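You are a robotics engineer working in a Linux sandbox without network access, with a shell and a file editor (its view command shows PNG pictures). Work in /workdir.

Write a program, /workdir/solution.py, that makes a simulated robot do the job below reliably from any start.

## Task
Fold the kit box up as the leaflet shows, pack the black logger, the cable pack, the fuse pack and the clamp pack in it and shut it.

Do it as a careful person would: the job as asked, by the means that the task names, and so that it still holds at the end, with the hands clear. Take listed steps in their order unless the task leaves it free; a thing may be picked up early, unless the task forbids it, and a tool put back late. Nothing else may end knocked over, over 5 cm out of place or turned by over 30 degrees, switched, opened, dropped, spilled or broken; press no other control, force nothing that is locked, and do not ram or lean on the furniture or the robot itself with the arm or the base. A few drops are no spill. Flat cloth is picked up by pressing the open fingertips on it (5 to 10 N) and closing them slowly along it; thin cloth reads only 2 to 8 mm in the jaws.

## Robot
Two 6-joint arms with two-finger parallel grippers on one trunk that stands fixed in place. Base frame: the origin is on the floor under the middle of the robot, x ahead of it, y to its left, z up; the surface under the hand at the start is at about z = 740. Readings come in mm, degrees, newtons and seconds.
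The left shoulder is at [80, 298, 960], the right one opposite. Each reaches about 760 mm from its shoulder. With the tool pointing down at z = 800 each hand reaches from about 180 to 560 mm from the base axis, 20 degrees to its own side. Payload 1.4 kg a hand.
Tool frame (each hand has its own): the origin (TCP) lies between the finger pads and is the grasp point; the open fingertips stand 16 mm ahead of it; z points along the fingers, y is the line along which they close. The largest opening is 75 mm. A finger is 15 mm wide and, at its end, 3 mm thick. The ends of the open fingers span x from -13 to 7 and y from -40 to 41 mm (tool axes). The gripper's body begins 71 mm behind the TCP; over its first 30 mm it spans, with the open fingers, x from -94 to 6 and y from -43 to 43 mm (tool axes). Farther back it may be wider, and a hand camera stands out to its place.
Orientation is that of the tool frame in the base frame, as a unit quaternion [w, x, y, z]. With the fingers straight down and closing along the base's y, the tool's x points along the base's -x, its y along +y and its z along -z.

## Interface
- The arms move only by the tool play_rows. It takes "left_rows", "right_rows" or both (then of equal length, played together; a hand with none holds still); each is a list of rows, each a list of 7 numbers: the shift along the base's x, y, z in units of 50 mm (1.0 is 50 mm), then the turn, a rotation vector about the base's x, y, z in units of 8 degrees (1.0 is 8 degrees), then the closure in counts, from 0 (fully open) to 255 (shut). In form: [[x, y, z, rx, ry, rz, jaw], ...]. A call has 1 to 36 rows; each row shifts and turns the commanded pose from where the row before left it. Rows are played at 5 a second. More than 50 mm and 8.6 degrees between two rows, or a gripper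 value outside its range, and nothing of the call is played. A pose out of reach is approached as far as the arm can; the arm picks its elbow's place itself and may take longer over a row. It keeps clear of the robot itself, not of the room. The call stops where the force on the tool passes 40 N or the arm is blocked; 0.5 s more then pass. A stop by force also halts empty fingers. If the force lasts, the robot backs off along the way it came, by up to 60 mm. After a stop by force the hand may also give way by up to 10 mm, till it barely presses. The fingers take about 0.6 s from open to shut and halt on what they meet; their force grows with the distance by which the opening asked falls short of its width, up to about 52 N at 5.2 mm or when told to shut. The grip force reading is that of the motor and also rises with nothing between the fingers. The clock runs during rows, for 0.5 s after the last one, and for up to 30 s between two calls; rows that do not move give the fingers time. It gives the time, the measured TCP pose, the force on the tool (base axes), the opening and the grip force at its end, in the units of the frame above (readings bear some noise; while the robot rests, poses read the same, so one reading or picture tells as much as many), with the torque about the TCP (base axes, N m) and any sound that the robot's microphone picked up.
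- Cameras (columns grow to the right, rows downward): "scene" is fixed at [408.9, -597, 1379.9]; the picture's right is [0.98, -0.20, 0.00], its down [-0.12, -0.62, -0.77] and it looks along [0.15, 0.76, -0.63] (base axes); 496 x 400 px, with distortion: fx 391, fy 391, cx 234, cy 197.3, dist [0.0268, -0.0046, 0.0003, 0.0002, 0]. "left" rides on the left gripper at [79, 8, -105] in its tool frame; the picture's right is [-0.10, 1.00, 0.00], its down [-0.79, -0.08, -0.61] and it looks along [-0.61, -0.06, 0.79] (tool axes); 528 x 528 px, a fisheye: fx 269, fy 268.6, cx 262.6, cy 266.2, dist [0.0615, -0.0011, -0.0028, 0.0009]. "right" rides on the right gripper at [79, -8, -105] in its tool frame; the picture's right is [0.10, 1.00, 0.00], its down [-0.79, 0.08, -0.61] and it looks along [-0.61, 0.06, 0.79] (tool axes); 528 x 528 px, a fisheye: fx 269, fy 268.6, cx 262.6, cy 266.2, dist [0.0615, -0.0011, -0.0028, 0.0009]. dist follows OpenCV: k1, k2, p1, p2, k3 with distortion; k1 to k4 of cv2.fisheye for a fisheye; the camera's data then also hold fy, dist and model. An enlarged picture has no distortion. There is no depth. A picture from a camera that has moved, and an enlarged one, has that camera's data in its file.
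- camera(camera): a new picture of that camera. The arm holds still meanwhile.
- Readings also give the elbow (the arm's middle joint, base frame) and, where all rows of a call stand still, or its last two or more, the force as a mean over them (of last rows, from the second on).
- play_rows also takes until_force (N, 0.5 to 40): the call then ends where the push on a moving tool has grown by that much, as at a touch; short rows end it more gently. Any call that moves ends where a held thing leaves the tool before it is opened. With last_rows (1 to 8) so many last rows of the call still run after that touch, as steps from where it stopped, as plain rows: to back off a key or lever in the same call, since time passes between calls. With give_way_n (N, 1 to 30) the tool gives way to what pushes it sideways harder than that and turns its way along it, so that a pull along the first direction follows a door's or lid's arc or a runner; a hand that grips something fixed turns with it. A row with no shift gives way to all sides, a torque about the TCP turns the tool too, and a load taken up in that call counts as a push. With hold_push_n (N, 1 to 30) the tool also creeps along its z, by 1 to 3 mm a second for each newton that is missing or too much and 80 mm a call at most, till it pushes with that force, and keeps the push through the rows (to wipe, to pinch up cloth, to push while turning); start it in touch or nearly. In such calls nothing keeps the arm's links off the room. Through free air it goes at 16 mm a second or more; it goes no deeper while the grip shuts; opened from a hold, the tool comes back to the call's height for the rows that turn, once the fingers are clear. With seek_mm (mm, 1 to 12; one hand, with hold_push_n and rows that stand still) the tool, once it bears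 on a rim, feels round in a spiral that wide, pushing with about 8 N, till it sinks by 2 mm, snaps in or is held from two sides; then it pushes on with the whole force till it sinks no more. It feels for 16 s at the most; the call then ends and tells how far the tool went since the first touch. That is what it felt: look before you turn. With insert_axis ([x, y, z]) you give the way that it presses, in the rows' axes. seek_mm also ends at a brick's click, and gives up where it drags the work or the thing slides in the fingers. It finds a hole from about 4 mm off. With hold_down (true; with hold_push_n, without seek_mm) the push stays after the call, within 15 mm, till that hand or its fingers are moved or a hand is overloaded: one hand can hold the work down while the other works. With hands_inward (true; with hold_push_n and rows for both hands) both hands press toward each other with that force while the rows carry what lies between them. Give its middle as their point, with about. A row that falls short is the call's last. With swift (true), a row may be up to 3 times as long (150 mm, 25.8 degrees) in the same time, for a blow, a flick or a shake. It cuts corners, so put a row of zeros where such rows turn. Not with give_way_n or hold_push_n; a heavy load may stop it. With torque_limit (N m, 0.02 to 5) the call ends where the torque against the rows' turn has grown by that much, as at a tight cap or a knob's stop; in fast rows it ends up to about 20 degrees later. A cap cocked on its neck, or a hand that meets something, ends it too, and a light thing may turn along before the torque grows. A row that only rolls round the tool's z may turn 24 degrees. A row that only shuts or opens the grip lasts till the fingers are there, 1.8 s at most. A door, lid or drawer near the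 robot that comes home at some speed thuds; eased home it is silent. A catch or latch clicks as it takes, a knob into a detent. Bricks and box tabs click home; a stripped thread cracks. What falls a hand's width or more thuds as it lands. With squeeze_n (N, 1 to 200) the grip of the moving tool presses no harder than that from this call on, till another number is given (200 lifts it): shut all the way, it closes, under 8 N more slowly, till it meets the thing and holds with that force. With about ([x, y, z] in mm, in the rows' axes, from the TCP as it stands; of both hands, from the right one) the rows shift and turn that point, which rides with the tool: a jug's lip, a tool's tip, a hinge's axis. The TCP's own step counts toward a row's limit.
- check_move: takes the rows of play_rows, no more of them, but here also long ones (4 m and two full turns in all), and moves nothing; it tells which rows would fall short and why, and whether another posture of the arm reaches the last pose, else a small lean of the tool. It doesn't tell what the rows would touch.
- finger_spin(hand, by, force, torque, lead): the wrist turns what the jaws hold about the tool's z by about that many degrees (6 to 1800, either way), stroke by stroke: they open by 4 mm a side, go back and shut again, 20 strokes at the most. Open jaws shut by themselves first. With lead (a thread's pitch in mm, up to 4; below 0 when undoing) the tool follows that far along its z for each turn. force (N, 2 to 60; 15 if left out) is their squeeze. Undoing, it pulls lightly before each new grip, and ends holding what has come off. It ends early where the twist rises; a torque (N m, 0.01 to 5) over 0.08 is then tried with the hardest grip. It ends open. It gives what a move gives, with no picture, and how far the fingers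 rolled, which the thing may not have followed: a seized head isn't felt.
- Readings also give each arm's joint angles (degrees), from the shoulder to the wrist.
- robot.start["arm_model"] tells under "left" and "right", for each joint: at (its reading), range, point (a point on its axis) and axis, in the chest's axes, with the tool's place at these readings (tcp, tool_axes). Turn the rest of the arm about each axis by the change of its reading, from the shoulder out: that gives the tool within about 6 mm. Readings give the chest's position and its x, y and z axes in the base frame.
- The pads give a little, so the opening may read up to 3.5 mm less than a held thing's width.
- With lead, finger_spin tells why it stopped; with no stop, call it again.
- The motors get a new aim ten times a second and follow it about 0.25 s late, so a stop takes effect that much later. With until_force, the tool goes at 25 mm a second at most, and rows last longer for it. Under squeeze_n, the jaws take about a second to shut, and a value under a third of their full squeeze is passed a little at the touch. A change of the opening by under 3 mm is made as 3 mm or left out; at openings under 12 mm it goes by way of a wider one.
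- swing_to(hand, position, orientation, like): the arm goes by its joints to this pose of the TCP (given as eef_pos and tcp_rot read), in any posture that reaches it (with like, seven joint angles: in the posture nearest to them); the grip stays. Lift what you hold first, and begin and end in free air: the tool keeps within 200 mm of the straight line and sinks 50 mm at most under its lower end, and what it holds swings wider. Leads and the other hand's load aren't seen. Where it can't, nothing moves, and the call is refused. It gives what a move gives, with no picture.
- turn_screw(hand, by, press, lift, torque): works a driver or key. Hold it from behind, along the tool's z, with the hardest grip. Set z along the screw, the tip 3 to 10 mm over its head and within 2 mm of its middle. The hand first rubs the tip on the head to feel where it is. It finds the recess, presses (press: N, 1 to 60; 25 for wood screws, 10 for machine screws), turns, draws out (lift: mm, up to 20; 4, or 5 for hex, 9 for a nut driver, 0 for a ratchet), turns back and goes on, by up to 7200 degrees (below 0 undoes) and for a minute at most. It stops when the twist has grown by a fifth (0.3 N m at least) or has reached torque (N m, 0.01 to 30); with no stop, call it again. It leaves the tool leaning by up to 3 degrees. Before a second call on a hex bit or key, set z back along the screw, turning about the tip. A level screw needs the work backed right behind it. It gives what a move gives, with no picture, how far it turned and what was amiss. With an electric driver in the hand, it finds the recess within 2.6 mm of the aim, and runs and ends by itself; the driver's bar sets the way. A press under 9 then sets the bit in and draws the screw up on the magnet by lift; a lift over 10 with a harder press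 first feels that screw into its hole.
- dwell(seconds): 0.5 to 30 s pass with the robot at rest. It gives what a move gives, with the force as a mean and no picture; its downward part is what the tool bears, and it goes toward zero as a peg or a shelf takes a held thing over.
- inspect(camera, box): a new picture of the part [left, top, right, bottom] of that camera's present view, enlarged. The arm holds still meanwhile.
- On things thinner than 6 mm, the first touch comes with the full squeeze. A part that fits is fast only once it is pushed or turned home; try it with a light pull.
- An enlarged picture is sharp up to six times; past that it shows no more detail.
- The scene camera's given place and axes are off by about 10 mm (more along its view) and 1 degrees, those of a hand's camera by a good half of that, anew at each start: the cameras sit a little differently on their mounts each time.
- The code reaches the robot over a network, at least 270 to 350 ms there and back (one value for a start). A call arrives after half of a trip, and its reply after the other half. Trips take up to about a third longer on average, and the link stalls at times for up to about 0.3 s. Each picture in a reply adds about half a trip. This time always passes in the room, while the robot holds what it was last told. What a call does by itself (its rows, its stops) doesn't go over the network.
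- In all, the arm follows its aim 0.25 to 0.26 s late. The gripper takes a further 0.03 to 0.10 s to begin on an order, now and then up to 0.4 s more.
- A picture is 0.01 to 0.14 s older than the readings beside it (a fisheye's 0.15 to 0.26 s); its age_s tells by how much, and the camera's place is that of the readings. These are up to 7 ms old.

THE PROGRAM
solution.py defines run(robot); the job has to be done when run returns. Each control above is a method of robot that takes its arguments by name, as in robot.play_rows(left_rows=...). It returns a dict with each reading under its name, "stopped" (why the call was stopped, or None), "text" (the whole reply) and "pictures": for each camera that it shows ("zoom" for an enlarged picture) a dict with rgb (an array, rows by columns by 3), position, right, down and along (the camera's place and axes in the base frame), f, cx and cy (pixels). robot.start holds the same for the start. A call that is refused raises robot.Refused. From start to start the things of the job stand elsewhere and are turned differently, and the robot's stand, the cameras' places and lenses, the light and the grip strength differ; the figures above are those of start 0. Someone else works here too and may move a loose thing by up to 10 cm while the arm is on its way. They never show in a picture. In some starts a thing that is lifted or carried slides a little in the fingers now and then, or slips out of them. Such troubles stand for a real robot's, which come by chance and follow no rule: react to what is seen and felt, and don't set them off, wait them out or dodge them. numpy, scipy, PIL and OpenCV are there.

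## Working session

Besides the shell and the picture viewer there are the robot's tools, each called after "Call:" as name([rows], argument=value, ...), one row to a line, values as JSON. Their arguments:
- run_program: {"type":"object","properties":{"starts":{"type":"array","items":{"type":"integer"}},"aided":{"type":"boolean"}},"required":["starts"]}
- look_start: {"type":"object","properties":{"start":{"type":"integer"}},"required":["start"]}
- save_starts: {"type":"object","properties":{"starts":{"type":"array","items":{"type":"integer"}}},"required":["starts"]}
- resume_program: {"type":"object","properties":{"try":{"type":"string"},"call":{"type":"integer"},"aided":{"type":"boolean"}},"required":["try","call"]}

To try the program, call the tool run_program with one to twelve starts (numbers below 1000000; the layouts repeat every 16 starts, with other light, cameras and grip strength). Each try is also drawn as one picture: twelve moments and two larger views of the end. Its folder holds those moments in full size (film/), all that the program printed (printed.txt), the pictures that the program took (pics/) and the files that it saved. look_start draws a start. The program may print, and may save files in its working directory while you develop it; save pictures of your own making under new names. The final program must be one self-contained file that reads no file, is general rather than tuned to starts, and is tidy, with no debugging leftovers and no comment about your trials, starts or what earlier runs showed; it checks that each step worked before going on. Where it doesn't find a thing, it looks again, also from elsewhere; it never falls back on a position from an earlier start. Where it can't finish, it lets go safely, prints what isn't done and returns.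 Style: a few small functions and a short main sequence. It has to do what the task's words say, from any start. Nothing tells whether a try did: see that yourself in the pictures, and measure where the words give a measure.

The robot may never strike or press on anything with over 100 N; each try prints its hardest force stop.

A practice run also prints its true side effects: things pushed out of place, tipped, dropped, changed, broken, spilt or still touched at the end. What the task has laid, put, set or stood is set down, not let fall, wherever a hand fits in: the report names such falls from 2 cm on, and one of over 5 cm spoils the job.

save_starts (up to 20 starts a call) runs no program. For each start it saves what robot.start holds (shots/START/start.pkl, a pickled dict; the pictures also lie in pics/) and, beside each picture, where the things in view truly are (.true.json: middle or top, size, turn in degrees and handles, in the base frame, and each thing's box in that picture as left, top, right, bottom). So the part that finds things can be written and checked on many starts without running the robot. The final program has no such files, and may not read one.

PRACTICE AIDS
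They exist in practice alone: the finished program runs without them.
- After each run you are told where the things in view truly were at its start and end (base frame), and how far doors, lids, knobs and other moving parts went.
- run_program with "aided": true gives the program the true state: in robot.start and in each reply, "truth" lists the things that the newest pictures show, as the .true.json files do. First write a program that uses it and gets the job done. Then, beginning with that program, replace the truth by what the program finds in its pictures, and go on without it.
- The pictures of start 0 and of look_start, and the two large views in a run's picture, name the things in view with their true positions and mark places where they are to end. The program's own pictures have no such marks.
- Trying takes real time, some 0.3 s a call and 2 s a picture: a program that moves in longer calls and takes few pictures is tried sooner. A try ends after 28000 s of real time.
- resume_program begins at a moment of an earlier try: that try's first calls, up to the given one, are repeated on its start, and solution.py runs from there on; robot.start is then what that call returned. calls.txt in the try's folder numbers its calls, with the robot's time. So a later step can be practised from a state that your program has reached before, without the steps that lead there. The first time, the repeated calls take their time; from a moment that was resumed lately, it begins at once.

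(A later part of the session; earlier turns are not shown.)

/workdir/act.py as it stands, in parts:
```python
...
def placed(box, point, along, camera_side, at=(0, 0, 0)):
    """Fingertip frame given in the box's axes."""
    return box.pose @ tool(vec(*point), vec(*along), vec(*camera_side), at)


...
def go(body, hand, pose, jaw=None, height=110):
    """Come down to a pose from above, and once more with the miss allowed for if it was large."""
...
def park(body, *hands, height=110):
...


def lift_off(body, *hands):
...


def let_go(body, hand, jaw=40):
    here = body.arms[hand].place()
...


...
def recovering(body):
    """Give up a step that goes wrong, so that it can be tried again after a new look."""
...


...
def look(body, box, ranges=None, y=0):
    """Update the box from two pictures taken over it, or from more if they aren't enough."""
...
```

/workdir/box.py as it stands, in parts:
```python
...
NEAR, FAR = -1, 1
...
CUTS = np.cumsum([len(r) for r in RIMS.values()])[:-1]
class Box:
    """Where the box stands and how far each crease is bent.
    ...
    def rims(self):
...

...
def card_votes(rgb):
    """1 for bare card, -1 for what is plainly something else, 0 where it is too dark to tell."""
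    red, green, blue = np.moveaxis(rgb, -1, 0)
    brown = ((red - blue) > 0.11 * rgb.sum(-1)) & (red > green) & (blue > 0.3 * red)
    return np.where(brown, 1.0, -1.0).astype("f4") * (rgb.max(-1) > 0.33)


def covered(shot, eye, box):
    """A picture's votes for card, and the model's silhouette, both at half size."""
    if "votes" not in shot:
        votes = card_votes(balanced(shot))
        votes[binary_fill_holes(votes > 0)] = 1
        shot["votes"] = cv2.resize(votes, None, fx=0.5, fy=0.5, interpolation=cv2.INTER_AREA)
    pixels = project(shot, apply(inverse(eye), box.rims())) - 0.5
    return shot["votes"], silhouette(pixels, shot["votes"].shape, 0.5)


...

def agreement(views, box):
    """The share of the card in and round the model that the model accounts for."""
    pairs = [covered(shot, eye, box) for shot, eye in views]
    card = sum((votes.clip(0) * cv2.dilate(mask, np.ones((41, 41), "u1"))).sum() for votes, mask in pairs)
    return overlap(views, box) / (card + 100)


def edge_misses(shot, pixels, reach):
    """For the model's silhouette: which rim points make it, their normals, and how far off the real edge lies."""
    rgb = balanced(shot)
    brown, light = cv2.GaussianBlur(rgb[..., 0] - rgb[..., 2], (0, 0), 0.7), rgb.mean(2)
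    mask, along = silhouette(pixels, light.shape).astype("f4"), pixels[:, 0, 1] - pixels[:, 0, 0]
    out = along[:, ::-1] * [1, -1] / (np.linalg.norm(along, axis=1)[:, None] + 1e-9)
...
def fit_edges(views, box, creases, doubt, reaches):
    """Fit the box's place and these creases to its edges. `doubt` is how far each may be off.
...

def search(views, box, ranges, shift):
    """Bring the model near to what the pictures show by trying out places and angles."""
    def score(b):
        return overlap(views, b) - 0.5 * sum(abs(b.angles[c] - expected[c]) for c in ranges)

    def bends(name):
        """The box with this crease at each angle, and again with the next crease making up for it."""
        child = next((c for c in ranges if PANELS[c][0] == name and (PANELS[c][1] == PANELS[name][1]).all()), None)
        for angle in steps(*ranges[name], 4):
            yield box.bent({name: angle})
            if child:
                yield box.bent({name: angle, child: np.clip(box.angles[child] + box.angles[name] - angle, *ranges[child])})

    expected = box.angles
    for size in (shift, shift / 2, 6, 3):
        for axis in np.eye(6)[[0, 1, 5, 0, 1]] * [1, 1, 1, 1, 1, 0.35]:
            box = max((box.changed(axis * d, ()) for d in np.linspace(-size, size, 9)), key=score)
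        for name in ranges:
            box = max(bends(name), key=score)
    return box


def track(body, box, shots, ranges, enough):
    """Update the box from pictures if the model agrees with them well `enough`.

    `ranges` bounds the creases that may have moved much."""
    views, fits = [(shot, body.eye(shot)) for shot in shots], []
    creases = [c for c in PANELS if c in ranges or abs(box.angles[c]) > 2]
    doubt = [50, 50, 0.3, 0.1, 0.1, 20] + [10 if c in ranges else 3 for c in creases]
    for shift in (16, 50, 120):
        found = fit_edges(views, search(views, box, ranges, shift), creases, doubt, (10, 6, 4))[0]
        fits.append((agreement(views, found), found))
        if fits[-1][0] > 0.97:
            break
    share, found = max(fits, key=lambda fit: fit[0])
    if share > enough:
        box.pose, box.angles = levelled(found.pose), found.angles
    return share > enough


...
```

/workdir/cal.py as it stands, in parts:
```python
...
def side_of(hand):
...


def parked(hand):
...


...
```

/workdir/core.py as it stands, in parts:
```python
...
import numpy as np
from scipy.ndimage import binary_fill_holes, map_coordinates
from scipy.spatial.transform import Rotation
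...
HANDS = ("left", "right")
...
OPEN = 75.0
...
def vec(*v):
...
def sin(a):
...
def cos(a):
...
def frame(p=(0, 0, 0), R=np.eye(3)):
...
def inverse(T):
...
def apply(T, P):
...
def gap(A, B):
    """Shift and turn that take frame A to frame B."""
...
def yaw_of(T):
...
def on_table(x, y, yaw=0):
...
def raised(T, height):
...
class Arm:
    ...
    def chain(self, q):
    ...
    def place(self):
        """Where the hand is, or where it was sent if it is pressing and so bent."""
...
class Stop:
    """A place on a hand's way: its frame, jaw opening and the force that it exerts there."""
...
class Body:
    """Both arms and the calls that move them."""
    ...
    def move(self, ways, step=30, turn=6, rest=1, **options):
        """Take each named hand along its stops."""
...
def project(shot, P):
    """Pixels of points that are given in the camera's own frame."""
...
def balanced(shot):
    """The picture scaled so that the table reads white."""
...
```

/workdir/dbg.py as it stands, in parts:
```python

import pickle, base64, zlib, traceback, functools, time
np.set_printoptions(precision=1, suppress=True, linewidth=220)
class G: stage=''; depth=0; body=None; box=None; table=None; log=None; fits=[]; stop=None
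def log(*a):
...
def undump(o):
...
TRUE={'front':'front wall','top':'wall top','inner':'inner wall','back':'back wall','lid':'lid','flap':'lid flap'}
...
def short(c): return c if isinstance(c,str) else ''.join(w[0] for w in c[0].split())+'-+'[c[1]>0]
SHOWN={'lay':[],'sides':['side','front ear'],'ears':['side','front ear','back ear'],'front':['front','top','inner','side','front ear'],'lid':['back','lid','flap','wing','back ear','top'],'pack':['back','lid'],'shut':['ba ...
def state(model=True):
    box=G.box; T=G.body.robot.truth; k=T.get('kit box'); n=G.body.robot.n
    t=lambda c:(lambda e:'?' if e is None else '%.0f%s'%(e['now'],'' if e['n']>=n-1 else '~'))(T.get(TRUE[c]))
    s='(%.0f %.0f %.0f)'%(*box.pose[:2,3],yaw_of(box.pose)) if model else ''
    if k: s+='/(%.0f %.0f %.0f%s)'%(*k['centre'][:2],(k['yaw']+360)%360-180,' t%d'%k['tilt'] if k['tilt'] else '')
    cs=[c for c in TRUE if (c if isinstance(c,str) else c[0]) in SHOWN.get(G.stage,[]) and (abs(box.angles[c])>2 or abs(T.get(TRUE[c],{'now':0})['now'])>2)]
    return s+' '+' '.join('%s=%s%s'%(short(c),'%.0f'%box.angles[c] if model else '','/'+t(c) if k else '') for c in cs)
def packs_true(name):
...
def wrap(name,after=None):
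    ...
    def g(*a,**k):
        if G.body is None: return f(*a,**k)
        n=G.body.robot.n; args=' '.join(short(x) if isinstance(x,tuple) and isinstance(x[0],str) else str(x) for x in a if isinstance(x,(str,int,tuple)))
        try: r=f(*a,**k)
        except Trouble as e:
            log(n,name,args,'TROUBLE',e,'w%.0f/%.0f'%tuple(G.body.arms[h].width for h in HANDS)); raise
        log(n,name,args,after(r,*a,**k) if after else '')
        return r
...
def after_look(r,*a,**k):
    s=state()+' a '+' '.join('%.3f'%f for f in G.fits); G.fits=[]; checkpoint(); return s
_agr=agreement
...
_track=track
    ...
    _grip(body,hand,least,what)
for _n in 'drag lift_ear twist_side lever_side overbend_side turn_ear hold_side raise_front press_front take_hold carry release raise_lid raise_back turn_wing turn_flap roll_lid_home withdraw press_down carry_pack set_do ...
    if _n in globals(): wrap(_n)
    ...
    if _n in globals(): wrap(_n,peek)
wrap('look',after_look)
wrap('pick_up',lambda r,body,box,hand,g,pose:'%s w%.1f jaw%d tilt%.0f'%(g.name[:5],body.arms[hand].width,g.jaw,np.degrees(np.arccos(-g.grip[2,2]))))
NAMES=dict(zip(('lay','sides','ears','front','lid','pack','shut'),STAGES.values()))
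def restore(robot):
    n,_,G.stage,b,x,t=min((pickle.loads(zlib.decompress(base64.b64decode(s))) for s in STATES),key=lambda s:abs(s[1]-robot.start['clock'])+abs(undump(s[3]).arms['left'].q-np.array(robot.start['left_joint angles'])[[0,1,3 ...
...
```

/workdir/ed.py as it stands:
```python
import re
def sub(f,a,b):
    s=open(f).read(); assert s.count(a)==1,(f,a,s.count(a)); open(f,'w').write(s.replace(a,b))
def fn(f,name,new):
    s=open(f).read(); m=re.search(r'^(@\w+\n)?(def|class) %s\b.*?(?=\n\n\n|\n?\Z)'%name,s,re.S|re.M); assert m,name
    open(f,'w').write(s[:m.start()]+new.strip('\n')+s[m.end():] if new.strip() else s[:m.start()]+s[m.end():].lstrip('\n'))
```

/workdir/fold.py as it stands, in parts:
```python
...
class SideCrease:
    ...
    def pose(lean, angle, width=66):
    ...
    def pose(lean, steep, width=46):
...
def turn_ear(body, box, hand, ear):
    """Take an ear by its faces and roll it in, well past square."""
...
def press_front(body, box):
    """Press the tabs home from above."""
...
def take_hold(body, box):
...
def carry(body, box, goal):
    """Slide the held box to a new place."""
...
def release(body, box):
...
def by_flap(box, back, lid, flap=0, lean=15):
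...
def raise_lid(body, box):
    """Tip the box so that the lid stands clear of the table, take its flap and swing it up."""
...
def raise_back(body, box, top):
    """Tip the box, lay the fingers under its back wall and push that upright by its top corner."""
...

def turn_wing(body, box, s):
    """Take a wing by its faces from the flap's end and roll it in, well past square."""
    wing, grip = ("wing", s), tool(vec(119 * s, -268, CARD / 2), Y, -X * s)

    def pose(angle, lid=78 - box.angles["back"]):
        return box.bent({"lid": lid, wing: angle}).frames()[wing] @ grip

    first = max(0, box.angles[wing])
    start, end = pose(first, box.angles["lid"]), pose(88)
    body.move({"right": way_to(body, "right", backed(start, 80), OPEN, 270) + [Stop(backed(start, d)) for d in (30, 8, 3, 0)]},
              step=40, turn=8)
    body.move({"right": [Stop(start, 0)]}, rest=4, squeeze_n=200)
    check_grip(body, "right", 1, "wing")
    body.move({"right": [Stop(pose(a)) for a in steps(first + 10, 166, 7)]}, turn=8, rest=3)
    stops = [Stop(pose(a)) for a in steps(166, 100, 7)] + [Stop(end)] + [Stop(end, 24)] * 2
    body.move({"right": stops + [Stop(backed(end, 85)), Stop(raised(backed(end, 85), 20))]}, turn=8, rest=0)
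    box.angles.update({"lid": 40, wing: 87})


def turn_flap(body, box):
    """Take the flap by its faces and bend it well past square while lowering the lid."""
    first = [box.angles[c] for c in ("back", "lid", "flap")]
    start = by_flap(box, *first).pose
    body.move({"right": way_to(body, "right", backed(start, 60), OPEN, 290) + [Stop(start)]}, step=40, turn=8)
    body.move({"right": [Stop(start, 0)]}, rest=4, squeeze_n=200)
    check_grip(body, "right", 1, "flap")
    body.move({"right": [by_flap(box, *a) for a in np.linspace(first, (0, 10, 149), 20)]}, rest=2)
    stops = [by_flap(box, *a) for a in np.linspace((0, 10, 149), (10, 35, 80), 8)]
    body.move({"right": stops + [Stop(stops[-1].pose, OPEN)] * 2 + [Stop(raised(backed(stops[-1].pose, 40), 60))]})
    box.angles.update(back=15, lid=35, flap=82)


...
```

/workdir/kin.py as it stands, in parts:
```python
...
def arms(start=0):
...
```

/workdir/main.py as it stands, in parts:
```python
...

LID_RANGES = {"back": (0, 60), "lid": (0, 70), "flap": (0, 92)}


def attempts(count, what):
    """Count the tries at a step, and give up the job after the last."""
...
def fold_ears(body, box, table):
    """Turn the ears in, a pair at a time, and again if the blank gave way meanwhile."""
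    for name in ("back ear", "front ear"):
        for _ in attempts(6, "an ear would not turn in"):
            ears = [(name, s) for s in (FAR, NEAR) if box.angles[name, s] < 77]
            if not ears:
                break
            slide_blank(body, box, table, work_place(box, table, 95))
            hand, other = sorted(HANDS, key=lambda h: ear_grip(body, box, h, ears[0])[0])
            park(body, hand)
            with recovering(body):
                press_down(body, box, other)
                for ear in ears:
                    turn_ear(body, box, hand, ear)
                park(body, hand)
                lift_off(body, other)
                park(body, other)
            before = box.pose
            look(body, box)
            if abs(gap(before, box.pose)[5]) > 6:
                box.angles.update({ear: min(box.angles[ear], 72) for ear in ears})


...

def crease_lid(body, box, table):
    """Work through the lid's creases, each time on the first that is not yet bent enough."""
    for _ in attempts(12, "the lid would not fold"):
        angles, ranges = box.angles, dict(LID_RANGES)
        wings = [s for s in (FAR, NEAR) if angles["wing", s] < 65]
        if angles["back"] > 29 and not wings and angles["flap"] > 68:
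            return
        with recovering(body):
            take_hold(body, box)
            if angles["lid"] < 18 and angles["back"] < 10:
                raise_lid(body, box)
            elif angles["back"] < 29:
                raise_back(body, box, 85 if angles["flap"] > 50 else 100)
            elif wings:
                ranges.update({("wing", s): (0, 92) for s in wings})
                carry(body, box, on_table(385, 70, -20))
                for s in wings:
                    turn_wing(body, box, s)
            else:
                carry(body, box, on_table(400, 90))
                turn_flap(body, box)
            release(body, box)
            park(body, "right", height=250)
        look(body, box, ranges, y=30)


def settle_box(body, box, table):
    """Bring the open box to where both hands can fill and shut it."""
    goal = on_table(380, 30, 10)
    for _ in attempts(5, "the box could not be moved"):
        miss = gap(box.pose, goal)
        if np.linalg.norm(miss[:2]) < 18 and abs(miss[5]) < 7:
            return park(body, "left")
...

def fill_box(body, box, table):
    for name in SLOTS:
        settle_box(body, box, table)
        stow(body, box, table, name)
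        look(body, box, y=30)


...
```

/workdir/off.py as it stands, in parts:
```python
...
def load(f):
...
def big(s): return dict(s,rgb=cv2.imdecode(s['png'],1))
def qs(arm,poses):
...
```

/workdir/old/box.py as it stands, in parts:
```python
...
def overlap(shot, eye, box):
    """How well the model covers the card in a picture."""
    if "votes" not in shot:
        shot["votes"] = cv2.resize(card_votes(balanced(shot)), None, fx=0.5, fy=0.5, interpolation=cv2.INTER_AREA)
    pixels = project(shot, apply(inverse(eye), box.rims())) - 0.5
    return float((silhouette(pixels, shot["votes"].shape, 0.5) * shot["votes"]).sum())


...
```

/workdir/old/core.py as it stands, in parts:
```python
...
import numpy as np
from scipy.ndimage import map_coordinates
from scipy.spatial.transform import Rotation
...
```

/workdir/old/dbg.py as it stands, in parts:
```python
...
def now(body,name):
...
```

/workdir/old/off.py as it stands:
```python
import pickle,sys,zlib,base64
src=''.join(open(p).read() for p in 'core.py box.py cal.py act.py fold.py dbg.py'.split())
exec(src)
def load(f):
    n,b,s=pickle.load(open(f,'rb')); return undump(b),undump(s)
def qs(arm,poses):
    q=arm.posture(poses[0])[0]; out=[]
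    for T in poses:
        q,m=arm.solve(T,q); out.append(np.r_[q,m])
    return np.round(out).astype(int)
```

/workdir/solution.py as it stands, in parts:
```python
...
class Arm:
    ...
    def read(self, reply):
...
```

```bash
cd /workdir && cat > lg.sh <<'E'
#!/bin/bash
# lg.sh dir [from-call] : compact log
d=${1:-$(ls -d runs/* | tail -1)}
awk -v n=${2:-0} '{ if (!on) { for(i=1;i<=2;i++) if ($i ~ /^[0-9]+$/ && $i+0>=n) on=1 } if (on||n==0) print }' $d/log.txt | sed -E 's/\(the readings are.*//; s/approached as far as the arm can: //; s/; the commanded pose is now the measured one//; s/  +/ /g' | awk '{ if (length($0)<45 && $0 !~ /^==/) printf "%s| ", $0; else print }' | cut -c1-${W:-330}
E
chmod +x lg.sh; ./lg.sh
```

```text
resumed 403 lid| == lid call 403 t1045
w9.2 403 take_hold | 405 raise_back 100 | 413 release | 415 look (375 115 -1)/(384 113 -1) top=83/85 back=2/12~ lid=50/54~ be-=85/88 be+=70/72 a 0.983
w8.9 419 take_hold | 421 raise_back 100 | 429 release | 431 look (368 126 -2)/(378 124 -2) top=82/85 back=1/13~ lid=53/56~ be-=85/88 be+=72/72 a 0.983
w8.9 435 take_hold |  TEXT 444 ['stopped in row 10 (right hand): the force on the tool passed its limit at 40 N 
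437 raise_back 100 TROUBLE stopped in row 10 (right hand): the force on the tool passed its limit at 40 N 
446 withdraw | 450 look (361 143 -3)/(372 141 -4) top=80/82 lid=57/57~ be-=85/88 be+=72/72 a 0.983
w8.9 454 take_hold | 456 raise_back 100 | 464 release | 466 look (358 154 -4)/(368 151 -5) top=78/82 lid=55/59~ be-=84/88 be+=73/72 a 0.983
w8.9 470 take_hold | 472 raise_back 100 | 480 release | 482 look (354 164 -5)/(366 162 -6) top=77/82 lid=57/59~ be-=84/88 be+=73/72 a 0.984
w9.2 486 take_hold | 488 raise_back 100 | 496 release | 498 look (353 174 -6)/(364 173 -7) top=76/81 lid=59/60~ be-=84/88 be+=72/72 a 0.983
w8.9 502 take_hold | 504 raise_back 100 | 512 release | 514 look (351 186 -7)/(362 183 -7) top=74/80 lid=59/60~ be-=83/88 be+=72/72 a 0.984
w8.9 518 take_hold |  TEXT 523 ["right hand out of reach, row 5 (row 5: the arm would meet the robot's body; short by 11.0 mm and 0.0 degrees)"]
520 raise_back 100 TROUBLE a pose was out of reach w9/0
525 withdraw | 529 look (353 185 -7)/(364 183 -7) top=73/80 lid=49/58~ be-=83/88 be+=71/71 a 0.984
w8.9 533 take_hold |  TEXT 542 ['stopped in row 10 (right hand): the force on the tool passed its limit at 40 N 
535 raise_back 100 TROUBLE stopped in row 10 (right hand): the force on the tool passed its limit at 40 N 
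544 withdraw | 548 look (351 205 -8)/(363 203 -8) top=72/78 lid=59/69~ flap=2/1~ be-=83/88 be+=72/72 a 0.984
w8.9 552 take_hold |  TEXT 557 ["right hand out of reach, row 5 (row 5: the arm would meet the robot's body; short by 14.0 mm and 0.0 degrees)"]
554 raise_back 100 TROUBLE a pose was out of reach w9/0
559 withdraw | 563 look (354 206 -8)/(366 203 -8) top=71/78 lid=49/58~ be-=83/88 be+=72/71 a 0.982
w8.9 567 take_hold | 569 raise_back 100 | 577 release | 579 look (353 217 -8)/(364 215 -8) top=70/78 lid=60/60~ be-=82/88 be+=72/72 a 0.984
w8.9 583 take_hold | 585 raise_back 100 | 593 release | 595 look (353 231 -8)/(365 229 -8) top=69/76 lid=59/60~ be-=82/88 be+=73/72 a 0.983
STOPPED the lid would not fold| 599 withdraw | 
```

```bash
cd /workdir && python3 - <<'E' && python3 mk.py shut runs/092_start0/ck_0403.pkz && echo BUILT
from ed import *
fn('main.py','crease_lid','''
def crease_lid(body, box, table):
    """Work through the lid's creases, each time on the first that is not yet bent enough."""
    pushed = False
    for _ in attempts(12, "the lid would not fold"):
        angles, ranges = box.angles, dict(LID_RANGES)
        wings = [s for s in (FAR, NEAR) if angles["wing", s] < 65]
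        if angles["back"] > 29 and not wings and angles["flap"] > 68:
            return
        with recovering(body):
            take_hold(body, box)
            if angles["lid"] < 18 and angles["back"] < 10:
                raise_lid(body, box)
            elif angles["back"] < 29:
                carry(body, box, on_table(385, 90))
                if pushed and angles["back"] < 9:
                    for s in (FAR, NEAR):
                        turn_ear(body, box, "right", ("back ear", s))
                pushed = True
                raise_back(body, box, 85 if angles["flap"] > 50 else 100)
            elif wings:
                ranges.update({("wing", s): (0, 92) for s in wings})
                carry(body, box, on_table(385, 70, -20))
                for s in wings:
                    turn_wing(body, box, s)
            else:
                carry(body, box, on_table(400, 90))
                turn_flap(body, box)
            release(body, box)
            park(body, "right", height=250)
        look(body, box, ranges, y=20)
''')
sub('main.py','''            before = box.pose
            look(body, box)''','''            before = box.pose
            look(body, box, {ear: (0, 95) for ear in ears})''')
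sub('main.py','''def fill_box(body, box, table):
''','''def fill_box(body, box, table):
    with recovering(body):
        press_front(body, box)
''')
# stop a practice run early when it keeps failing
sub('dbg.py',"""'w%.0f/%.0f'%tuple(G.body.arms[h].width for h in HANDS)); raise""","""'w%.0f/%.0f'%tuple(G.body.arms[h].width for h in HANDS)); raise""")
sub('dbg.py',"""    cs=[c for c in TRUE if (c if isinstance(c,str) else c[0]) in SHOWN.get(G.stage,[]) and (abs(box.angles[c])>2 or abs(T.get(TRUE[c],{'now':0})['now'])>2)]
""","""    now={c:(box.angles[c],T.get(TRUE[c],{'now':0})['now']) for c in TRUE}
    cs=[c for c in TRUE if (c if isinstance(c,str) else c[0]) in SHOWN.get(G.stage,[]) and abs(np.subtract(now[c],G.was.get(c,(0,0)))).max()>2.5]
    G.was.update({c:now[c] for c in cs})
""")
sub('dbg.py',"class G: stage=''","class G: was={}; stage=''")
sub('dbg.py',"'drag lift_ear twist_side lever_side overbend_side turn_ear hold_side raise_front press_front take_hold carry release raise_lid raise_back turn_wing turn_flap roll_lid_home withdraw press_down carry_pack set_down set_aside'","'drag lift_ear twist_side lever_side overbend_side turn_ear hold_side raise_front press_front raise_lid raise_back turn_wing turn_flap roll_lid_home set_aside'")
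sub('dbg.py',"wrap('look',after_look)","""wrap('look',after_look)
_wd=withdraw
def withdraw(body):
    log(body.robot.n,'WITHDRAW',str(sys.exc_info()[1])[:70]); _wd(body)""")
sub('dbg.py',"import pickle,","import sys, pickle,")
sub('dbg.py',"""            log(n,name,args,'TROUBLE',e,""","""            log(n,name,args,'TROUBLE',""")
sub('dbg.py',"' a '+' '.join('%.3f'%f for f in G.fits)","' a'+','.join('%.0f'%(100*f) for f in G.fits)")
E
cat > lg.sh <<'E'
#!/bin/bash
# lg.sh dir [from-call] [to-call]: compact log
d=${1:-$(ls -d runs/* | tail -1)}
awk -v n=${2:-0} -v m=${3:-99999} '{ for(i=1;i<=3;i++) if ($i ~ /^[0-9]+$/) { c=$i+0; break } if (c>=n && c<=m) print }' $d/log.txt | sed -E 's/\(the readings are.*//; s/approached as far as the arm can: //; s/; the commanded pose.*//; s/the force on the tool passed its limit/force/; s/  +/ /g; s/ $//' | awk '{ if (length($0)<40 && $0 !~ /^==/) printf "%s|", $0; else print }' | cut -c1-${W:-300}
E
```

```text
BUILT
```

Call:
resume_program(try="092_start0", call=403, aided=true)

```text
start 0: the program ran to its end; ended at 1142 s after 49 calls; force stops 0; side effects: none; picture: runs/094_start0/film.png
truly, at the start (base frame, mm): kit box middle [523.0, 170.0, 741.0], turned -173.0 degrees; black logger middle [376.0, -225.0, 749.0], turned -36.0 degrees; kit box inside top [524.0, 168.0, 743.0], turned -173.0 degrees; cable pack middle [596.0, -217.0, 749.0], turned 20.0 degrees; fuse pack middle [368.0, 373.0, 748.0], turned 26.0 degrees; clamp pack middle [637.0, 454.0, 749.0], turned 5.0 degrees; kit box right lid wing middle [444.0, -61.0, 741.0], turned to 0.0 degrees (shut 90.0, open 0.0); kit box right back ear middle [421.0, 47.0, 741.0], turned to 0.0 degrees (shut 90.0, open 0.0); kit box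 right front ear middle [395.0, 268.0, 741.0], turned to -0.0 degrees (shut 90.0, open 0.0); kit box lid middle [549.0, -46.0, 741.0], turned to 0.0 degrees (shut 90.0, open 0.0); kit box right side middle [408.0, 157.0, 741.0], turned to 0.0 degrees (shut 90.0, open 0.0); kit box lid flap middle [560.0, -147.0, 741.0], turned to 0.0 degrees (shut 90.0, open 0.0); kit box back wall middle [536.0, 60.0, 741.0], turned to -0.0 degrees (shut 90.0, open 0.0); kit box wall top middle [507.0, 308.0, 741.0], turned to -0.0 degrees (shut 90.0, open 0.0); kit box front wall middle [511.0, 281.0, 741.0], turned to -0.0 degrees (shut 90.0, open 0.0); kit box inner wall middle [504.0, 336.0, 741.0], turned to -0.0 degrees (shut 90.0, open 0.0)
truly, at the end (base frame, mm): kit box middle [398.0, 90.0, 742.0], turned -179.0 degrees; black logger middle [373.0, -225.0, 749.0], turned 0.0 degrees; kit box inside top [398.0, 88.0, 743.0], turned -179.0 degrees; cable pack middle [596.0, -217.0, 749.0], turned 20.0 degrees; fuse pack middle [353.0, 436.0, 748.0], turned 1.0 degrees; clamp pack middle [637.0, 454.0, 749.0], turned 5.0 degrees; kit box left back ear middle [464.0, 7.0, 766.0], turned to 89.1 degrees (shut 90.0, open 0.0); kit box left side middle [490.0, 92.0, 766.0], turned to 89.0 degrees (shut 90.0, open 0.0); kit box back wall middle [400.0, -21.0, 742.0], turned to -0.0 degrees (shut 90.0, open 0.0); kit box left lid wing middle [507.0, -98.0, 807.0], turned to 0.6 degrees (shut 90.0, open 0.0); kit box wall top middle [397.0, 174.0, 791.0], turned to 84.5 degrees (shut 90.0, open 0.0); kit box inner wall middle [397.0, 170.0, 767.0], turned to 94.6 degrees (shut 90.0, open 0.0); kit box right back ear middle [335.0, 5.0, 766.0], turned to 88.4 degrees (shut 90.0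, open 0.0); kit box front wall middle [397.0, 177.0, 766.0], turned to 89.4 degrees (shut 90.0, open 0.0); kit box lid middle [401.0, -98.0, 804.0], turned to 50.0 degrees (shut 90.0, open 0.0); kit box right side middle [306.0, 89.0, 766.0], turned to 89.1 degrees (shut 90.0, open 0.0)
truly, parts that move: kit box right lid wing turns from 90 (shut) to 0 (open) degrees: 0 at the start, 0 to 0.7 on the way, 0.7 at the end; kit box right back ear turns from 90 (shut) to 0 (open) degrees: 0 at the start, 0 to 88.6 on the way, 88.4 at the end; kit box right front ear turns from 90 (shut) to 0 (open) degrees: -0 at the start, -0 to 90 on the way, 89.6 at the end; kit box lid turns from 90 (shut) to 0 (open) degrees: 0 at the start, 0 to 111.3 on the way, 50 at the end; kit box right side turns from 90 (shut) to 0 (open) degrees: 0 at the start, 0 to 89.1 on the way, 89.1 at the end; kit box lid flap turns from 90 (shut) to 0 (open) degrees: 0 at the start, 0 to 1.1 on the way, 1 at the end; kit box back wall turns from 90 (shut) to 0 (open) degrees: -0 at the start, -1.4 to 12.6 on the way, -0 at the end; kit box wall top turns from 90 (shut) to 0 (open) degrees: -0 at the start, -0 to 87.3 on the way, 84.5 at the end
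STOPPED lid a pose was out of reach
```

```bash
cd /workdir && ./lg.sh | head -70
```

```text
resumed 403 lid|== lid call 403 t1045
w9.2 406 raise_back 100|416 look (379 99 -1)/(389 97 -1) top=84/86 lid=50/54~ be-=85/88 be+=71/72 a98
w8.9 TEXT 427 ['right hand out of reach, row 20 (row 20: the arm would meet the other arm; short by 4.0 mm and 7.0 degrees)']
424 turn_ear right be+ TROUBLE w9/2|429 WITHDRAW a pose was out of reach| TEXT 430 ['right hand out of reach, row 6 (row 6: the arm would meet the other arm; short by 6.0 mm and 0.0 degrees)']
 TEXT 433 ['right hand out of reach, row 1 (row 1: the arm would meet the other arm; short by 23.0 mm and 1.0 degrees)']
 TEXT 436 ['left hand out of reach, row 6 (row 6: the arm would meet the other arm; short by 32.0 mm and 1.0 degrees)']
 TEXT 439 ['left hand out of reach, row 1 (row 1: the arm would meet the other arm; short by 27.0 mm and 1.0 degrees)']
 TEXT 442 ['left hand out of reach, row 1 (row 1: the arm would meet the other arm; short by 37.0 mm and 2.0 degrees)']
441 look TROUBLE w75/32|STOPPED a pose was out of reach|444 WITHDRAW a pose was out of reach| TEXT 445 ['right hand out of reach, row 6 (row 6: the arm would meet the other arm; short by 3.0 mm and 0.0 degrees)']
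 TEXT 448 ['right hand out of reach, row 1 (row 1: the arm would meet the other arm; short by 33.0 mm and 2.0 degrees)']
```

```bash
cd /workdir && python3 - <<'E' && python3 mk.py shut runs/092_start0/ck_0403.pkz && echo BUILT
from ed import *
sub('main.py','''            take_hold(body, box)
            if angles["lid"] < 18 and''','''            if pushed and angles["back"] < 9:
                free_back(body, box)
            take_hold(body, box)
            if angles["lid"] < 18 and''')
sub('main.py','''                if pushed and angles["back"] < 9:
                    for s in (FAR, NEAR):
                        turn_ear(body, box, "right", ("back ear", s))
''','')
sub('fold.py','''def turn_wing(''','''def free_back(body, box):
    """Turn the back ears in again: one that stands out keeps the back wall down."""
    for s in (FAR, NEAR):
        beside = Box(box.pose @ frame(-X * 60 * s))
        take_hold(body, beside)
        turn_ear(body, box, "right", ("back ear", s))
        park(body, "right", height=250)
        release(body, beside)


def turn_wing(''')
fn('act.py','withdraw','''
def withdraw(body):
    """Let go with both hands and take them clear, with a step to their own side where they are hemmed in."""
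    busy = [h for h in ("right", "left") if np.linalg.norm(gap(body.arms[h].place(), parked(h))[:3]) > 30]
    for hand in busy:
        with suppress(Trouble):
            let_go(body, hand, min(OPEN, body.arms[hand].width + 30))
    for size, hand in product((0, 50, 80, 80), ("right", "left")):
        if hand in busy:
            with suppress(Trouble):
                body.move({hand: [Stop(frame(vec(0.3, side_of(hand), 0.1) * size) @ body.arms[hand].place())]})
                park(body, hand, height=250)
                busy.remove(hand)
''')
E
```

```text
BUILT
```

Call:
resume_program(try="092_start0", call=403, aided=true)

```text
start 0: the program ran to its end; ended at 1759 s after 277 calls; force stops 0; side effects: none; picture: runs/095_start0/film.png
truly, at the start (base frame, mm): kit box middle [523.0, 170.0, 741.0], turned -173.0 degrees; black logger middle [376.0, -225.0, 749.0], turned -36.0 degrees; kit box inside top [524.0, 168.0, 743.0], turned -173.0 degrees; cable pack middle [596.0, -217.0, 749.0], turned 20.0 degrees; fuse pack middle [368.0, 373.0, 748.0], turned 26.0 degrees; clamp pack middle [637.0, 454.0, 749.0], turned 5.0 degrees; kit box right lid wing middle [444.0, -61.0, 741.0], turned to 0.0 degrees (shut 90.0, open 0.0); kit box right back ear middle [421.0, 47.0, 741.0], turned to 0.0 degrees (shut 90.0, open 0.0); kit box right front ear middle [395.0, 268.0, 741.0], turned to -0.0 degrees (shut 90.0, open 0.0); kit box lid middle [549.0, -46.0, 741.0], turned to 0.0 degrees (shut 90.0, open 0.0); kit box right side middle [408.0, 157.0, 741.0], turned to 0.0 degrees (shut 90.0, open 0.0); kit box lid flap middle [560.0, -147.0, 741.0], turned to 0.0 degrees (shut 90.0, open 0.0); kit box back wall middle [536.0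, 60.0, 741.0], turned to -0.0 degrees (shut 90.0, open 0.0); kit box wall top middle [507.0, 308.0, 741.0], turned to -0.0 degrees (shut 90.0, open 0.0); kit box front wall middle [511.0, 281.0, 741.0], turned to -0.0 degrees (shut 90.0, open 0.0); kit box inner wall middle [504.0, 336.0, 741.0], turned to -0.0 degrees (shut 90.0, open 0.0)
truly, at the end (base frame, mm): kit box middle [387.0, 25.0, 741.0], turned -171.0 degrees; black logger middle [373.0, -225.0, 749.0], turned 0.0 degrees; kit box inside top [388.0, 23.0, 743.0], turned -171.0 degrees; cable pack middle [352.0, -20.0, 752.0], turned 8.0 degrees; fuse pack middle [438.0, -13.0, 751.0], turned 9.0 degrees; clamp pack middle [424.0, 51.0, 752.0], turned 6.0 degrees; kit box right lid wing middle [318.0, -107.0, 857.0], turned to 84.0 degrees (shut 90.0, open 0.0); kit box lid flap middle [408.0, -105.0, 939.0], turned to 75.9 degrees (shut 90.0, open 0.0); kit box lid middle [409.0, -111.0, 851.0], turned to 45.3 degrees (shut 90.0, open 0.0); kit box wall top middle [374.0, 108.0, 791.0], turned to 88.0 degrees (shut 90.0, open 0.0); kit box right front ear middle [313.0, 98.0, 766.0], turned to 89.6 degrees (shut 90.0, open 0.0); kit box front wall middle [374.0, 111.0, 766.0], turned to 89.4 degrees (shut 90.0, open 0.0); kit box inner wall middle [375.0, 104.0, 767.0], turned to 91.2 degrees (shut 90.0, open 0.0); kit box right back ear middle [337.0, -69.0, 766.0], turned to 85.2 degrees (shut 90.0, open 0.0); kit box left lid wing middle [495.0, -80.0, 857.0], turned to 81.2 degrees (shut 90.0, open 0.0); kit box back wall middle [404.0, -80.0, 756.0], turned to 36.2 degrees (shut 90.0, open 0.0)
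truly, parts that move: kit box right lid wing turns from 90 (shut) to 0 (open) degrees: 0 at the start, 0 to 152.9 on the way, 84 at the end; kit box right back ear turns from 90 (shut) to 0 (open) degrees: 0 at the start, 0 to 163.4 on the way, 85.2 at the end; kit box right front ear turns from 90 (shut) to 0 (open) degrees: -0 at the start, -0 to 90 on the way, 89.6 at the end; kit box lid turns from 90 (shut) to 0 (open) degrees: 0 at the start, 0 to 111.7 on the way, 45.3 at the end; kit box right side turns from 90 (shut) to 0 (open) degrees: 0 at the start, 0 to 89.1 on the way, 89.1 at the end; kit box lid flap turns from 90 (shut) to 0 (open) degrees: 0 at the start, -19.5 to 141.3 on the way, 75.9 at the end; kit box back wall turns from 90 (shut) to 0 (open) degrees: -0 at the start, -1.4 to 88.8 on the way, 36.2 at the end; kit box wall top turns from 90 (shut) to 0 (open) degrees: -0 at the start, -0 to 89.2 on the way, 88 at the end
STOPPED pack the box could not be made out
```

```bash
cd /workdir && ./lg.sh | head -70
```

```text
resumed 403 lid|== lid call 403 t1045
w9.2 406 raise_back 100|416 look (380 101 -1)/(390 99 -1) top=84/85 lid=51/54~ be-=85/88 be+=72/72 a98
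w8.9 TEXT 425 ['right hand out of reach, row 18 (row 18: the arm would meet the other arm; short by 4.0 mm and 5.0 degrees)']
422 turn_ear right be+ TROUBLE w9/2|427 WITHDRAW a pose was out of reach|433 look (384 97 1)/(395 95 0) lid=49/50~ be+=73/83 a98
w8.9 TEXT 442 ['right hand out of reach, row 18 (row 18: the arm would meet the other arm; short by 20.0 mm and 6.0 degrees)']
439 turn_ear right be+ TROUBLE w9/2|444 WITHDRAW a pose was out of reach| TEXT 445 ['right hand out of reach, row 6 (row 6: the arm would meet the other arm; short by 14.0 mm and 1.0 degrees)']
452 look (395 84 1)/(406 82 1) top=80/83 be+=74/86 a97
w9.2 w2.2 TEXT 463 ['right hand out of reach, row 1 (row 1: the arm would meet the other arm; short by 8.0 mm and 2.0 degrees)']
459 turn_ear right be+ TROUBLE w9/2|465 WITHDRAW a pose was out of reach| TEXT 466 ['right hand out of reach, row 6 (row 6: the arm would meet the other arm; short by 45.0 mm and 3.0 degrees)']
 TEXT 468 ['stopped (left hand): the arm was blocked (arm near the other arm)
 TEXT 471 ['right hand out of reach, row 3 (row 3: the arm would meet the other arm; short by 24.0 mm and 2.0 degrees)']
477 look (408 85 3)/(416 83 3) lid=45/47~ be+=74/93 a98
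w9.2 w2.2 484 turn_ear right be+|w8.9 w1.9 493 turn_ear right be-|w8.9 502 raise_back 100|512 look (387 86 -1)/(395 87 -1) top=78/79 back=43/43~ lid=56/58 be-=86/93~ be+=86/94 a96,96,96
w8.9 w2.2 520 turn_wing 1|w2.2 524 turn_wing -1|530 look (383 65 -20)/(391 65 -21) back=40/41~ lid=45/49 flap=-2/-7 w-=88/84~ w+=81/81 a98
w8.9 w2.2 TEXT 541 ['the right forearm leant on something, up to 5 N']
 TEXT 542 ['the right forearm leant on something, up to 5 N']
538 turn_flap|544 look (399 81 -0)/(407 80 -1) top=75/80 back=12/8~ lid=32/36~ flap=75/76 w-=84/84 a98
w8.9 552 raise_back 85|562 look (384 84 -0)/(392 85 -1) back=39/38~ lid=45/47 a97,97
== pack call 566 t1484
566 press_front|w9.2 575 look (380 23 9)/(387 25 9) a98|582 see fuse l (342 441 y3) q0.73 /(353 436 748 y1 t0)
584 see fuse l (341 440 y3) q0.75 /(353 436 748 y1 t0)
582 pick_up left TROUBLE w17/75|586 WITHDRAW the fuse pack is not in the jaws
589 look (379 22 9)/(387 25 9) a97,97,97
596 see fuse l (378 396 y41) q0.32 /(388 379 748 y1 t0)
603 see fuse l (375 384 y3) q0.74 /(388 379 748 y1 t0)
605 see fuse l (375 383 y2) q0.75 /(388 379 748 y1 t0)
603 pick_up left fuse w34.0 jaw61 tilt12
w34.0 612 see fuse l (435 -14 y9) q0.74 /(438 -13 751 y9 t0)
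613 look (379 23 9)/(387 25 9) a97,97,97
620 see clamp l (630 461 y6) q0.82 /(637 454 749 y5 t0)
622 see clamp l (629 460 y5) q0.83 /(637 454 749 y5 t0)
620 pick_up left clamp w38.9 jaw66 tilt36
w38.9 620 set_aside clamp pack left|629 see clamp l (499 336 y-3) q0.76 /(509 332 749 y-3 t0)
631 see clamp l (500 335 y-3) q0.80 /(509 332 749 y-3 t0)
629 pick_up left clamp w38.5 jaw66 tilt12
w38.5 638 see clamp l (417 49 y12) q0.74 /(423 49 752 y8 t0)
640 see clamp l (415 50 y8) q0.82 /(423 49 752 y8 t0)
638 pick_up left clamp w38.9 jaw66 tilt12
w38.9 647 see clamp l (418 51 y8) q0.72 /(424 51 752 y6 t0)
648 look (379 26 9)/(387 25 9) lid=41/45 a94,94,94,94,94,94,93,93,93
659 see cable r (590 -213 y21) q0.79 /(596 -217 749 y20 t0)
661 see cable r (591 -214 y20) q0.82 /(596 -217 749 y20 t0)
659 pick_up right cable w43.7 jaw71 tilt24
w43.7 668 see cable r (343 -18 y11) q0.73 /(352 -20 752 y8 t0)
669 look TROUBLE w75/75|STOPPED the box could not be made out|677 WITHDRAW the box could not be made out
```

```bash
cd /workdir && ls runs/095_start0/tr_06[67]* | tr '\n' ' '; cat > tv.py <<'E'
"""tv.py files...: tracker pictures with the model's outline"""
from off import *
if __name__=='__main__':
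    ims=[]
    for f in sys.argv[1:]:
        if 'fp_' in f:
            s=pickle.load(open(f,'rb')); ims.append(big(s[0])['rgb'][:400]); continue
        views,box,ranges,T,n=pickle.load(open(f,'rb')); box=undump(box)
        for s,eye in views[:int(os.environ.get('N',2))]:
            s=big(s); v,m=covered(s,eye,box); im=s['rgb'].copy()
            ims.append(im[:400])
            if os.environ.get('M'):
                ims.append(cv2.resize(np.dstack([m*255,(v+1)*127,(v+1)*127]).astype('u1'),None,fx=2,fy=2)[:400])
    k=min(len(ims),int(os.environ.get('C',2)))
    while len(ims)%k: ims.append(ims[0]*0)
    cv2.imwrite('v/a.png',np.vstack([np.hstack(ims[i:i+k]) for i in range(0,len(ims),k)])[...,::-1])
E
M=1 python3 tv.py $(ls runs/095_start0/tr_06[67]* | tail -1)
```

```text
runs/095_start0/tr_0673.pkl runs/095_start0/tr_0675.pkl runs/095_start0/tr_0677.pkl 
```

View /workdir/v/a.png

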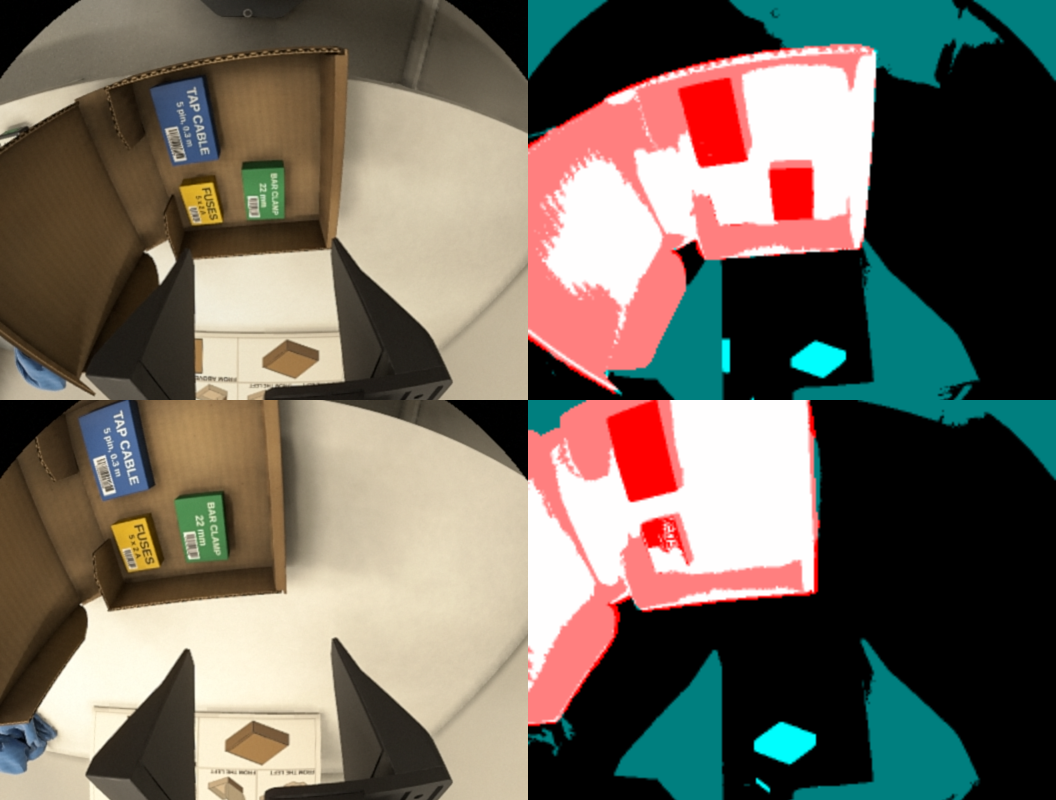

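```bash
cd /workdir && python3 - <<'E' && echo OK
from ed import *
sub('core.py','import binary_fill_holes, map_coordinates','import map_coordinates')
sub('box.py','''    return np.where(brown, 1.0, -1.0).astype("f4") * (rgb.max(-1) > 0.33)''','''    return np.where(brown, 1.0 * (red > 0.2), -1.0 * (rgb.max(-1) > 0.33)).astype("f4")''')
sub('box.py','''        votes = card_votes(balanced(shot))
        votes[binary_fill_holes(votes > 0)] = 1
        shot["votes"] = cv2.resize(votes, None''','''        shot["votes"] = cv2.resize(card_votes(balanced(shot)), None''')
fn('box.py','agreement','''
def agreement(views, box):
    """The share of the card in and round the model that the model accounts for. Packs may lie on its floor."""
    explained, card = 0, 100
    for shot, eye in views:
        votes, mask = covered(shot, eye, box)
        floor = project(shot, apply(inverse(eye), box.rims()[:CUTS[0], 1, 0])) / 2
        votes = np.where(cv2.fillPoly(0 * mask, [floor.astype("i4")], 1), abs(votes), votes)
        explained += (votes * mask).sum()
        card += (votes.clip(0) * cv2.dilate(mask, np.ones((41, 41), "u1"))).sum()
    return explained / card
''')
fn('fold.py','press_front','''
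def bear_on_front(body, box, lean, force):
    pose = placed(box, (0, 82 + lean / 10, 53), (0, -sin(lean), -cos(lean)), Y, (lean / 5, 0, 0))
    go(body, "left", raised(pose, 10), 70)
    body.move({"left": [Stop(pose, push=-Z * f) for f in np.linspace(0, force, 5)]}, step=4, rest=3)


def press_front(body, box):
    """Press the tabs home from above."""
    bear_on_front(body, box, 0, 26)
    lift_off(body, "left")
''')
fn('fold.py','free_back','''
def free_back(body, box):
    """Turn the back ears in again: one that stands out keeps the back wall down."""
    bear_on_front(body, box, 30, 14)
    for s in (FAR, NEAR):
        turn_ear(body, box, "right", ("back ear", s))
    park(body, "right", height=250)
    lift_off(body, "left")
''')
sub('main.py','''    for _ in attempts(12, "the lid would not fold"):''','''    for count in attempts(12, "the lid would not fold"):''')
sub('main.py','''            if pushed and angles["back"] < 9:
''','''            if count % 2:
                press_front(body, box)
            if pushed and angles["back"] < 9:
''')
sub('dbg.py',"wrap('look',after_look)","""wrap('look',after_look)
_mv=Body.move
def _move(self,ways,*a,**k):
    _mv(self,ways,*a,**k)
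    if sys._getframe(1).f_code.co_name in G.watch:
        for h,s in ways.items(): G.log.write('%s%s '%(h[0],str(np.round(gap(s[-1].pose,self.arms[h].pose())[:3]).astype(int)).replace(' ',',').replace(',,',',').replace('[,','[')))
Body.move=_move""")
sub('dbg.py',"class G: was={};","class G: watch=('set_down',); was={};")
E
cat > bench.py <<'E'
from off import *
for f in sys.argv[1:]:
    views,box,ranges,T,n=pickle.load(open(f,'rb')); box=undump(box); views=[(dict(big(s),eye=e),e) for s,e in views]; ranges=ranges or {}
    class B: eye=staticmethod(lambda s:s['eye'])
    G.fits=[]; t=time.time(); _track(B,box,[v[0] for v in views],ranges,0); k=T['kit box']
    print(f[5:-4],len(views),'(%.0f %.0f %.0f)'%(*box.pose[:2,3],yaw_of(box.pose)),k['centre'][:2],k['yaw']%360-180,np.round(np.array(G.fits)*100,1),*['%s=%.0f/%.0f'%(short(c),box.angles[c],T.get(TRUE[c],{'now':-99})['now']) for c in ranges],'%.0fs'%(time.time()-t))
E
python3 bench.py runs/095_start0/tr_0{416,420,516,534,548,566,593,617,652,673}.pkl runs/087_start0/tr_0{058,155,270,357,397}.pkl 2>&1 | tail -16 || ls runs/095_start0/tr*
```

```text
OK
Traceback (most recent call last):
  File "/workdir/bench.py", line 3, in <module>
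    views,box,ranges,T,n=pickle.load(open(f,'rb')); box=undump(box); views=[(dict(big(s),eye=e),e) for s,e in views]; ranges=ranges or {}
                                     ~~~~^^^^^^^^
FileNotFoundError: [Errno 2] No such file or directory: 'runs/095_start0/tr_0416.pkl'
```

```bash
cd /workdir && python3 bench.py runs/095_start0/tr_0{420,516,534,548,566,593,617,652,673}.pkl runs/087_start0/tr_0{058,155,270,357,397}.pkl 2>&1 | tail -16; cat > x2.py <<'E'
from off import *
body,box,table=load('runs/095_start0/ck_0534.pkz'); box.pose=on_table(400,90); a=body.arms['right']
for ang in np.linspace((40,45,0),(0,10,149),6):
    q=qs(a,[by_flap(box,*(t*ang+(1-t)*vec(40,45,0))).pose for t in np.linspace(0,1,8)])[-1]
    T,p,ax=a.chain(q[:6].astype(float)); print(ang,q,*apply(inverse(box.pose),p[2:]).round())
E
python3 x2.py
```

```text
Traceback (most recent call last):
  File "/workdir/bench.py", line 5, in <module>
    G.fits=[]; t=time.time(); _track(B,box,[v[0] for v in views],ranges,0); k=T['kit box']
                              ^^^^^^
NameError: name '_track' is not defined. Did you mean: 'track'?
[40. 45.  0.] [34 27 73 64 93 34  0] [-224. -312.  455.] [ -16. -171.  472.] [  33. -139.  412.] [  10. -156.  367.]
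[32.  38.  29.8] [ 35  30  71  70 105  33   0] [-216. -303.  449.] [  -9. -158.  461.] [  32. -129.  394.] [  10. -156.  354.]
[24.  31.  59.6] [ 36  35  73  73 117  34   0] [-201. -289.  436.] [   2. -141.  418.] [  33. -119.  343.] [  10. -156.  312.]
[16.  24.  89.4] [ 38  43  75  74 129  37   0] [-183. -267.  413.] [  10. -116.  351.] [  28. -102.  271.] [   7. -147.  252.]
[  8.   17.  119.2] [ 39  56  72  78 139  45   0] [-155. -240.  368.] [ 24. -95. 264.] [ 27. -93. 180.] [   8. -143.  177.]
[  0.  10. 149.] [ 40  73  63  86 147  54   6] [-131. -215.  297.] [ 32. -78. 163.] [ 17. -91.  81.] [   3. -141.   93.]
```

```bash
cd /workdir && sed -i 's/_track(B/track(B/' bench.py && sed -i 's/(0, 10, 149)/(8, 2, 149)/g' fold.py && python3 bench.py runs/095_start0/tr_0{420,516,534,548,566,593,617,652,673}.pkl runs/087_start0/tr_0{058,155,270,357,397}.pkl 2>&1 | tail -16; ls runs/095_start0/ck_* | xargs -n1 basename | tr '\n' ' '
```

```text
095_start0/tr_0420 2 (380 101 -1) [390.0, 99.0] -1.0 [98.1] back=1/-0 lid=51/54 flap=-1/1 1s
095_start0/tr_0516 2 (386 86 -1) [395.0, 87.0] -1.0 [97.4] back=44/43 lid=55/58 flap=2/1 1s
095_start0/tr_0534 2 (383 65 -20) [391.0, 65.0] -21.0 [97.9] back=41/41 lid=44/49 flap=12/-7 w+=81/81 w-=84/84 2s
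095_start0/tr_0548 2 (399 81 -0) [407.0, 80.0] -1.0 [98.2] back=12/8 lid=32/36 flap=75/76 1s
095_start0/tr_0566 2 (384 85 -0) [392.0, 85.0] -1.0 [98.1] back=41/38 lid=40/47 flap=91/76 1s
095_start0/tr_0593 2 (379 23 9) [387.0, 25.0] 9.0 [97.4] 1s
095_start0/tr_0617 2 (379 23 9) [387.0, 25.0] 9.0 [98.6] 1s
095_start0/tr_0652 2 (379 23 9) [387.0, 25.0] 9.0 [98.5] 1s
095_start0/tr_0673 2 (380 27 9) [387.0, 25.0] 9.0 [98.2] 1s
087_start0/tr_0058 2 (514 173 7) [523.0, 170.0] 7.0 [97.7] 1s
087_start0/tr_0155 2 (418 169 1) [428.0, 165.0] 0.0 [98.7] 1s
087_start0/tr_0270 3 (414 186 -14) [425.0, 184.0] -14.0 [98.3] 1s
087_start0/tr_0357 2 (395 200 -4) [405.0, 168.0] -4.0 [93.5 93.5 93.5] 2s
087_start0/tr_0397 2 (397 199 -3) [408.0, 169.0] -4.0 [93.7 91.6 93.7] front=45/37 top=69/52 inner=94/14 5s
ck_0403.pkz ck_0420.pkz ck_0437.pkz ck_0456.pkz ck_0481.pkz ck_0516.pkz ck_0534.pkz ck_0548.pkz ck_0566.pkz ck_0579.pkz ck_0593.pkz ck_0617.pkz ck_0656.pkz 
```

```bash
cd /workdir && python3 - <<'E' && python3 bench.py runs/087_start0/tr_0{270,397}.pkl && cat > e3.py <<'F' && python3 mk.py shut e3.py runs/095_start0/ck_0656.pkz && echo BUILT
from ed import *
sub('box.py','def search(views, box, ranges, shift):','def search(views, box, ranges, shifts):')
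sub('box.py','    for size in (shift, shift / 2, 6, 3):','    for size in shifts:')
sub('box.py','    for shift in (16, 50, 120):\n        found = fit_edges(views, search(views, box, ranges, shift)','    for shifts in ((0, 16, 8, 3), (40, 20, 6, 3), (120, 60, 15, 4)):\n        found = fit_edges(views, search(views, box, ranges, shifts)')
sub('main.py','LID_RANGES = {"back": (0, 60), "lid": (0, 70), "flap": (0, 92)}\n\n\n','')
sub('main.py','angles, ranges = box.angles, dict(LID_RANGES)','angles, ranges = box.angles, {"back": (0, 60), "lid": (0, 70)}')
sub('main.py','''                carry(body, box, on_table(400, 90))
''','''                ranges["flap"] = (0, 92)
                carry(body, box, on_table(400, 90))
''')
E
def experiment(body,box,table):
    for name in list(SLOTS)[2:]:
        settle_box(body, box, table); stow(body, box, table, name); look(body, box, y=30)
    stages('shut')
F
```

```text
087_start0/tr_0270 3 (414 186 -14) [425.0, 184.0] -14.0 [98.3] 1s
087_start0/tr_0397 2 (397 171 -3) [408.0, 169.0] -4.0 [98.8] front=38/37 top=23/52 inner=43/14 2s
BUILT
```

```bash
cd /workdir && ls -d runs/* | tail -2 && grep -c "def experiment" solution.py && grep -n "for shifts in" solution.py && python3 -c "compile(open('solution.py').read(),'s','exec'); print('ok')"
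```

```text
runs/094_start0
runs/095_start0
1
573:    for shifts in ((0, 16, 8, 3), (40, 20, 6, 3), (120, 60, 15, 4)):
ok
```

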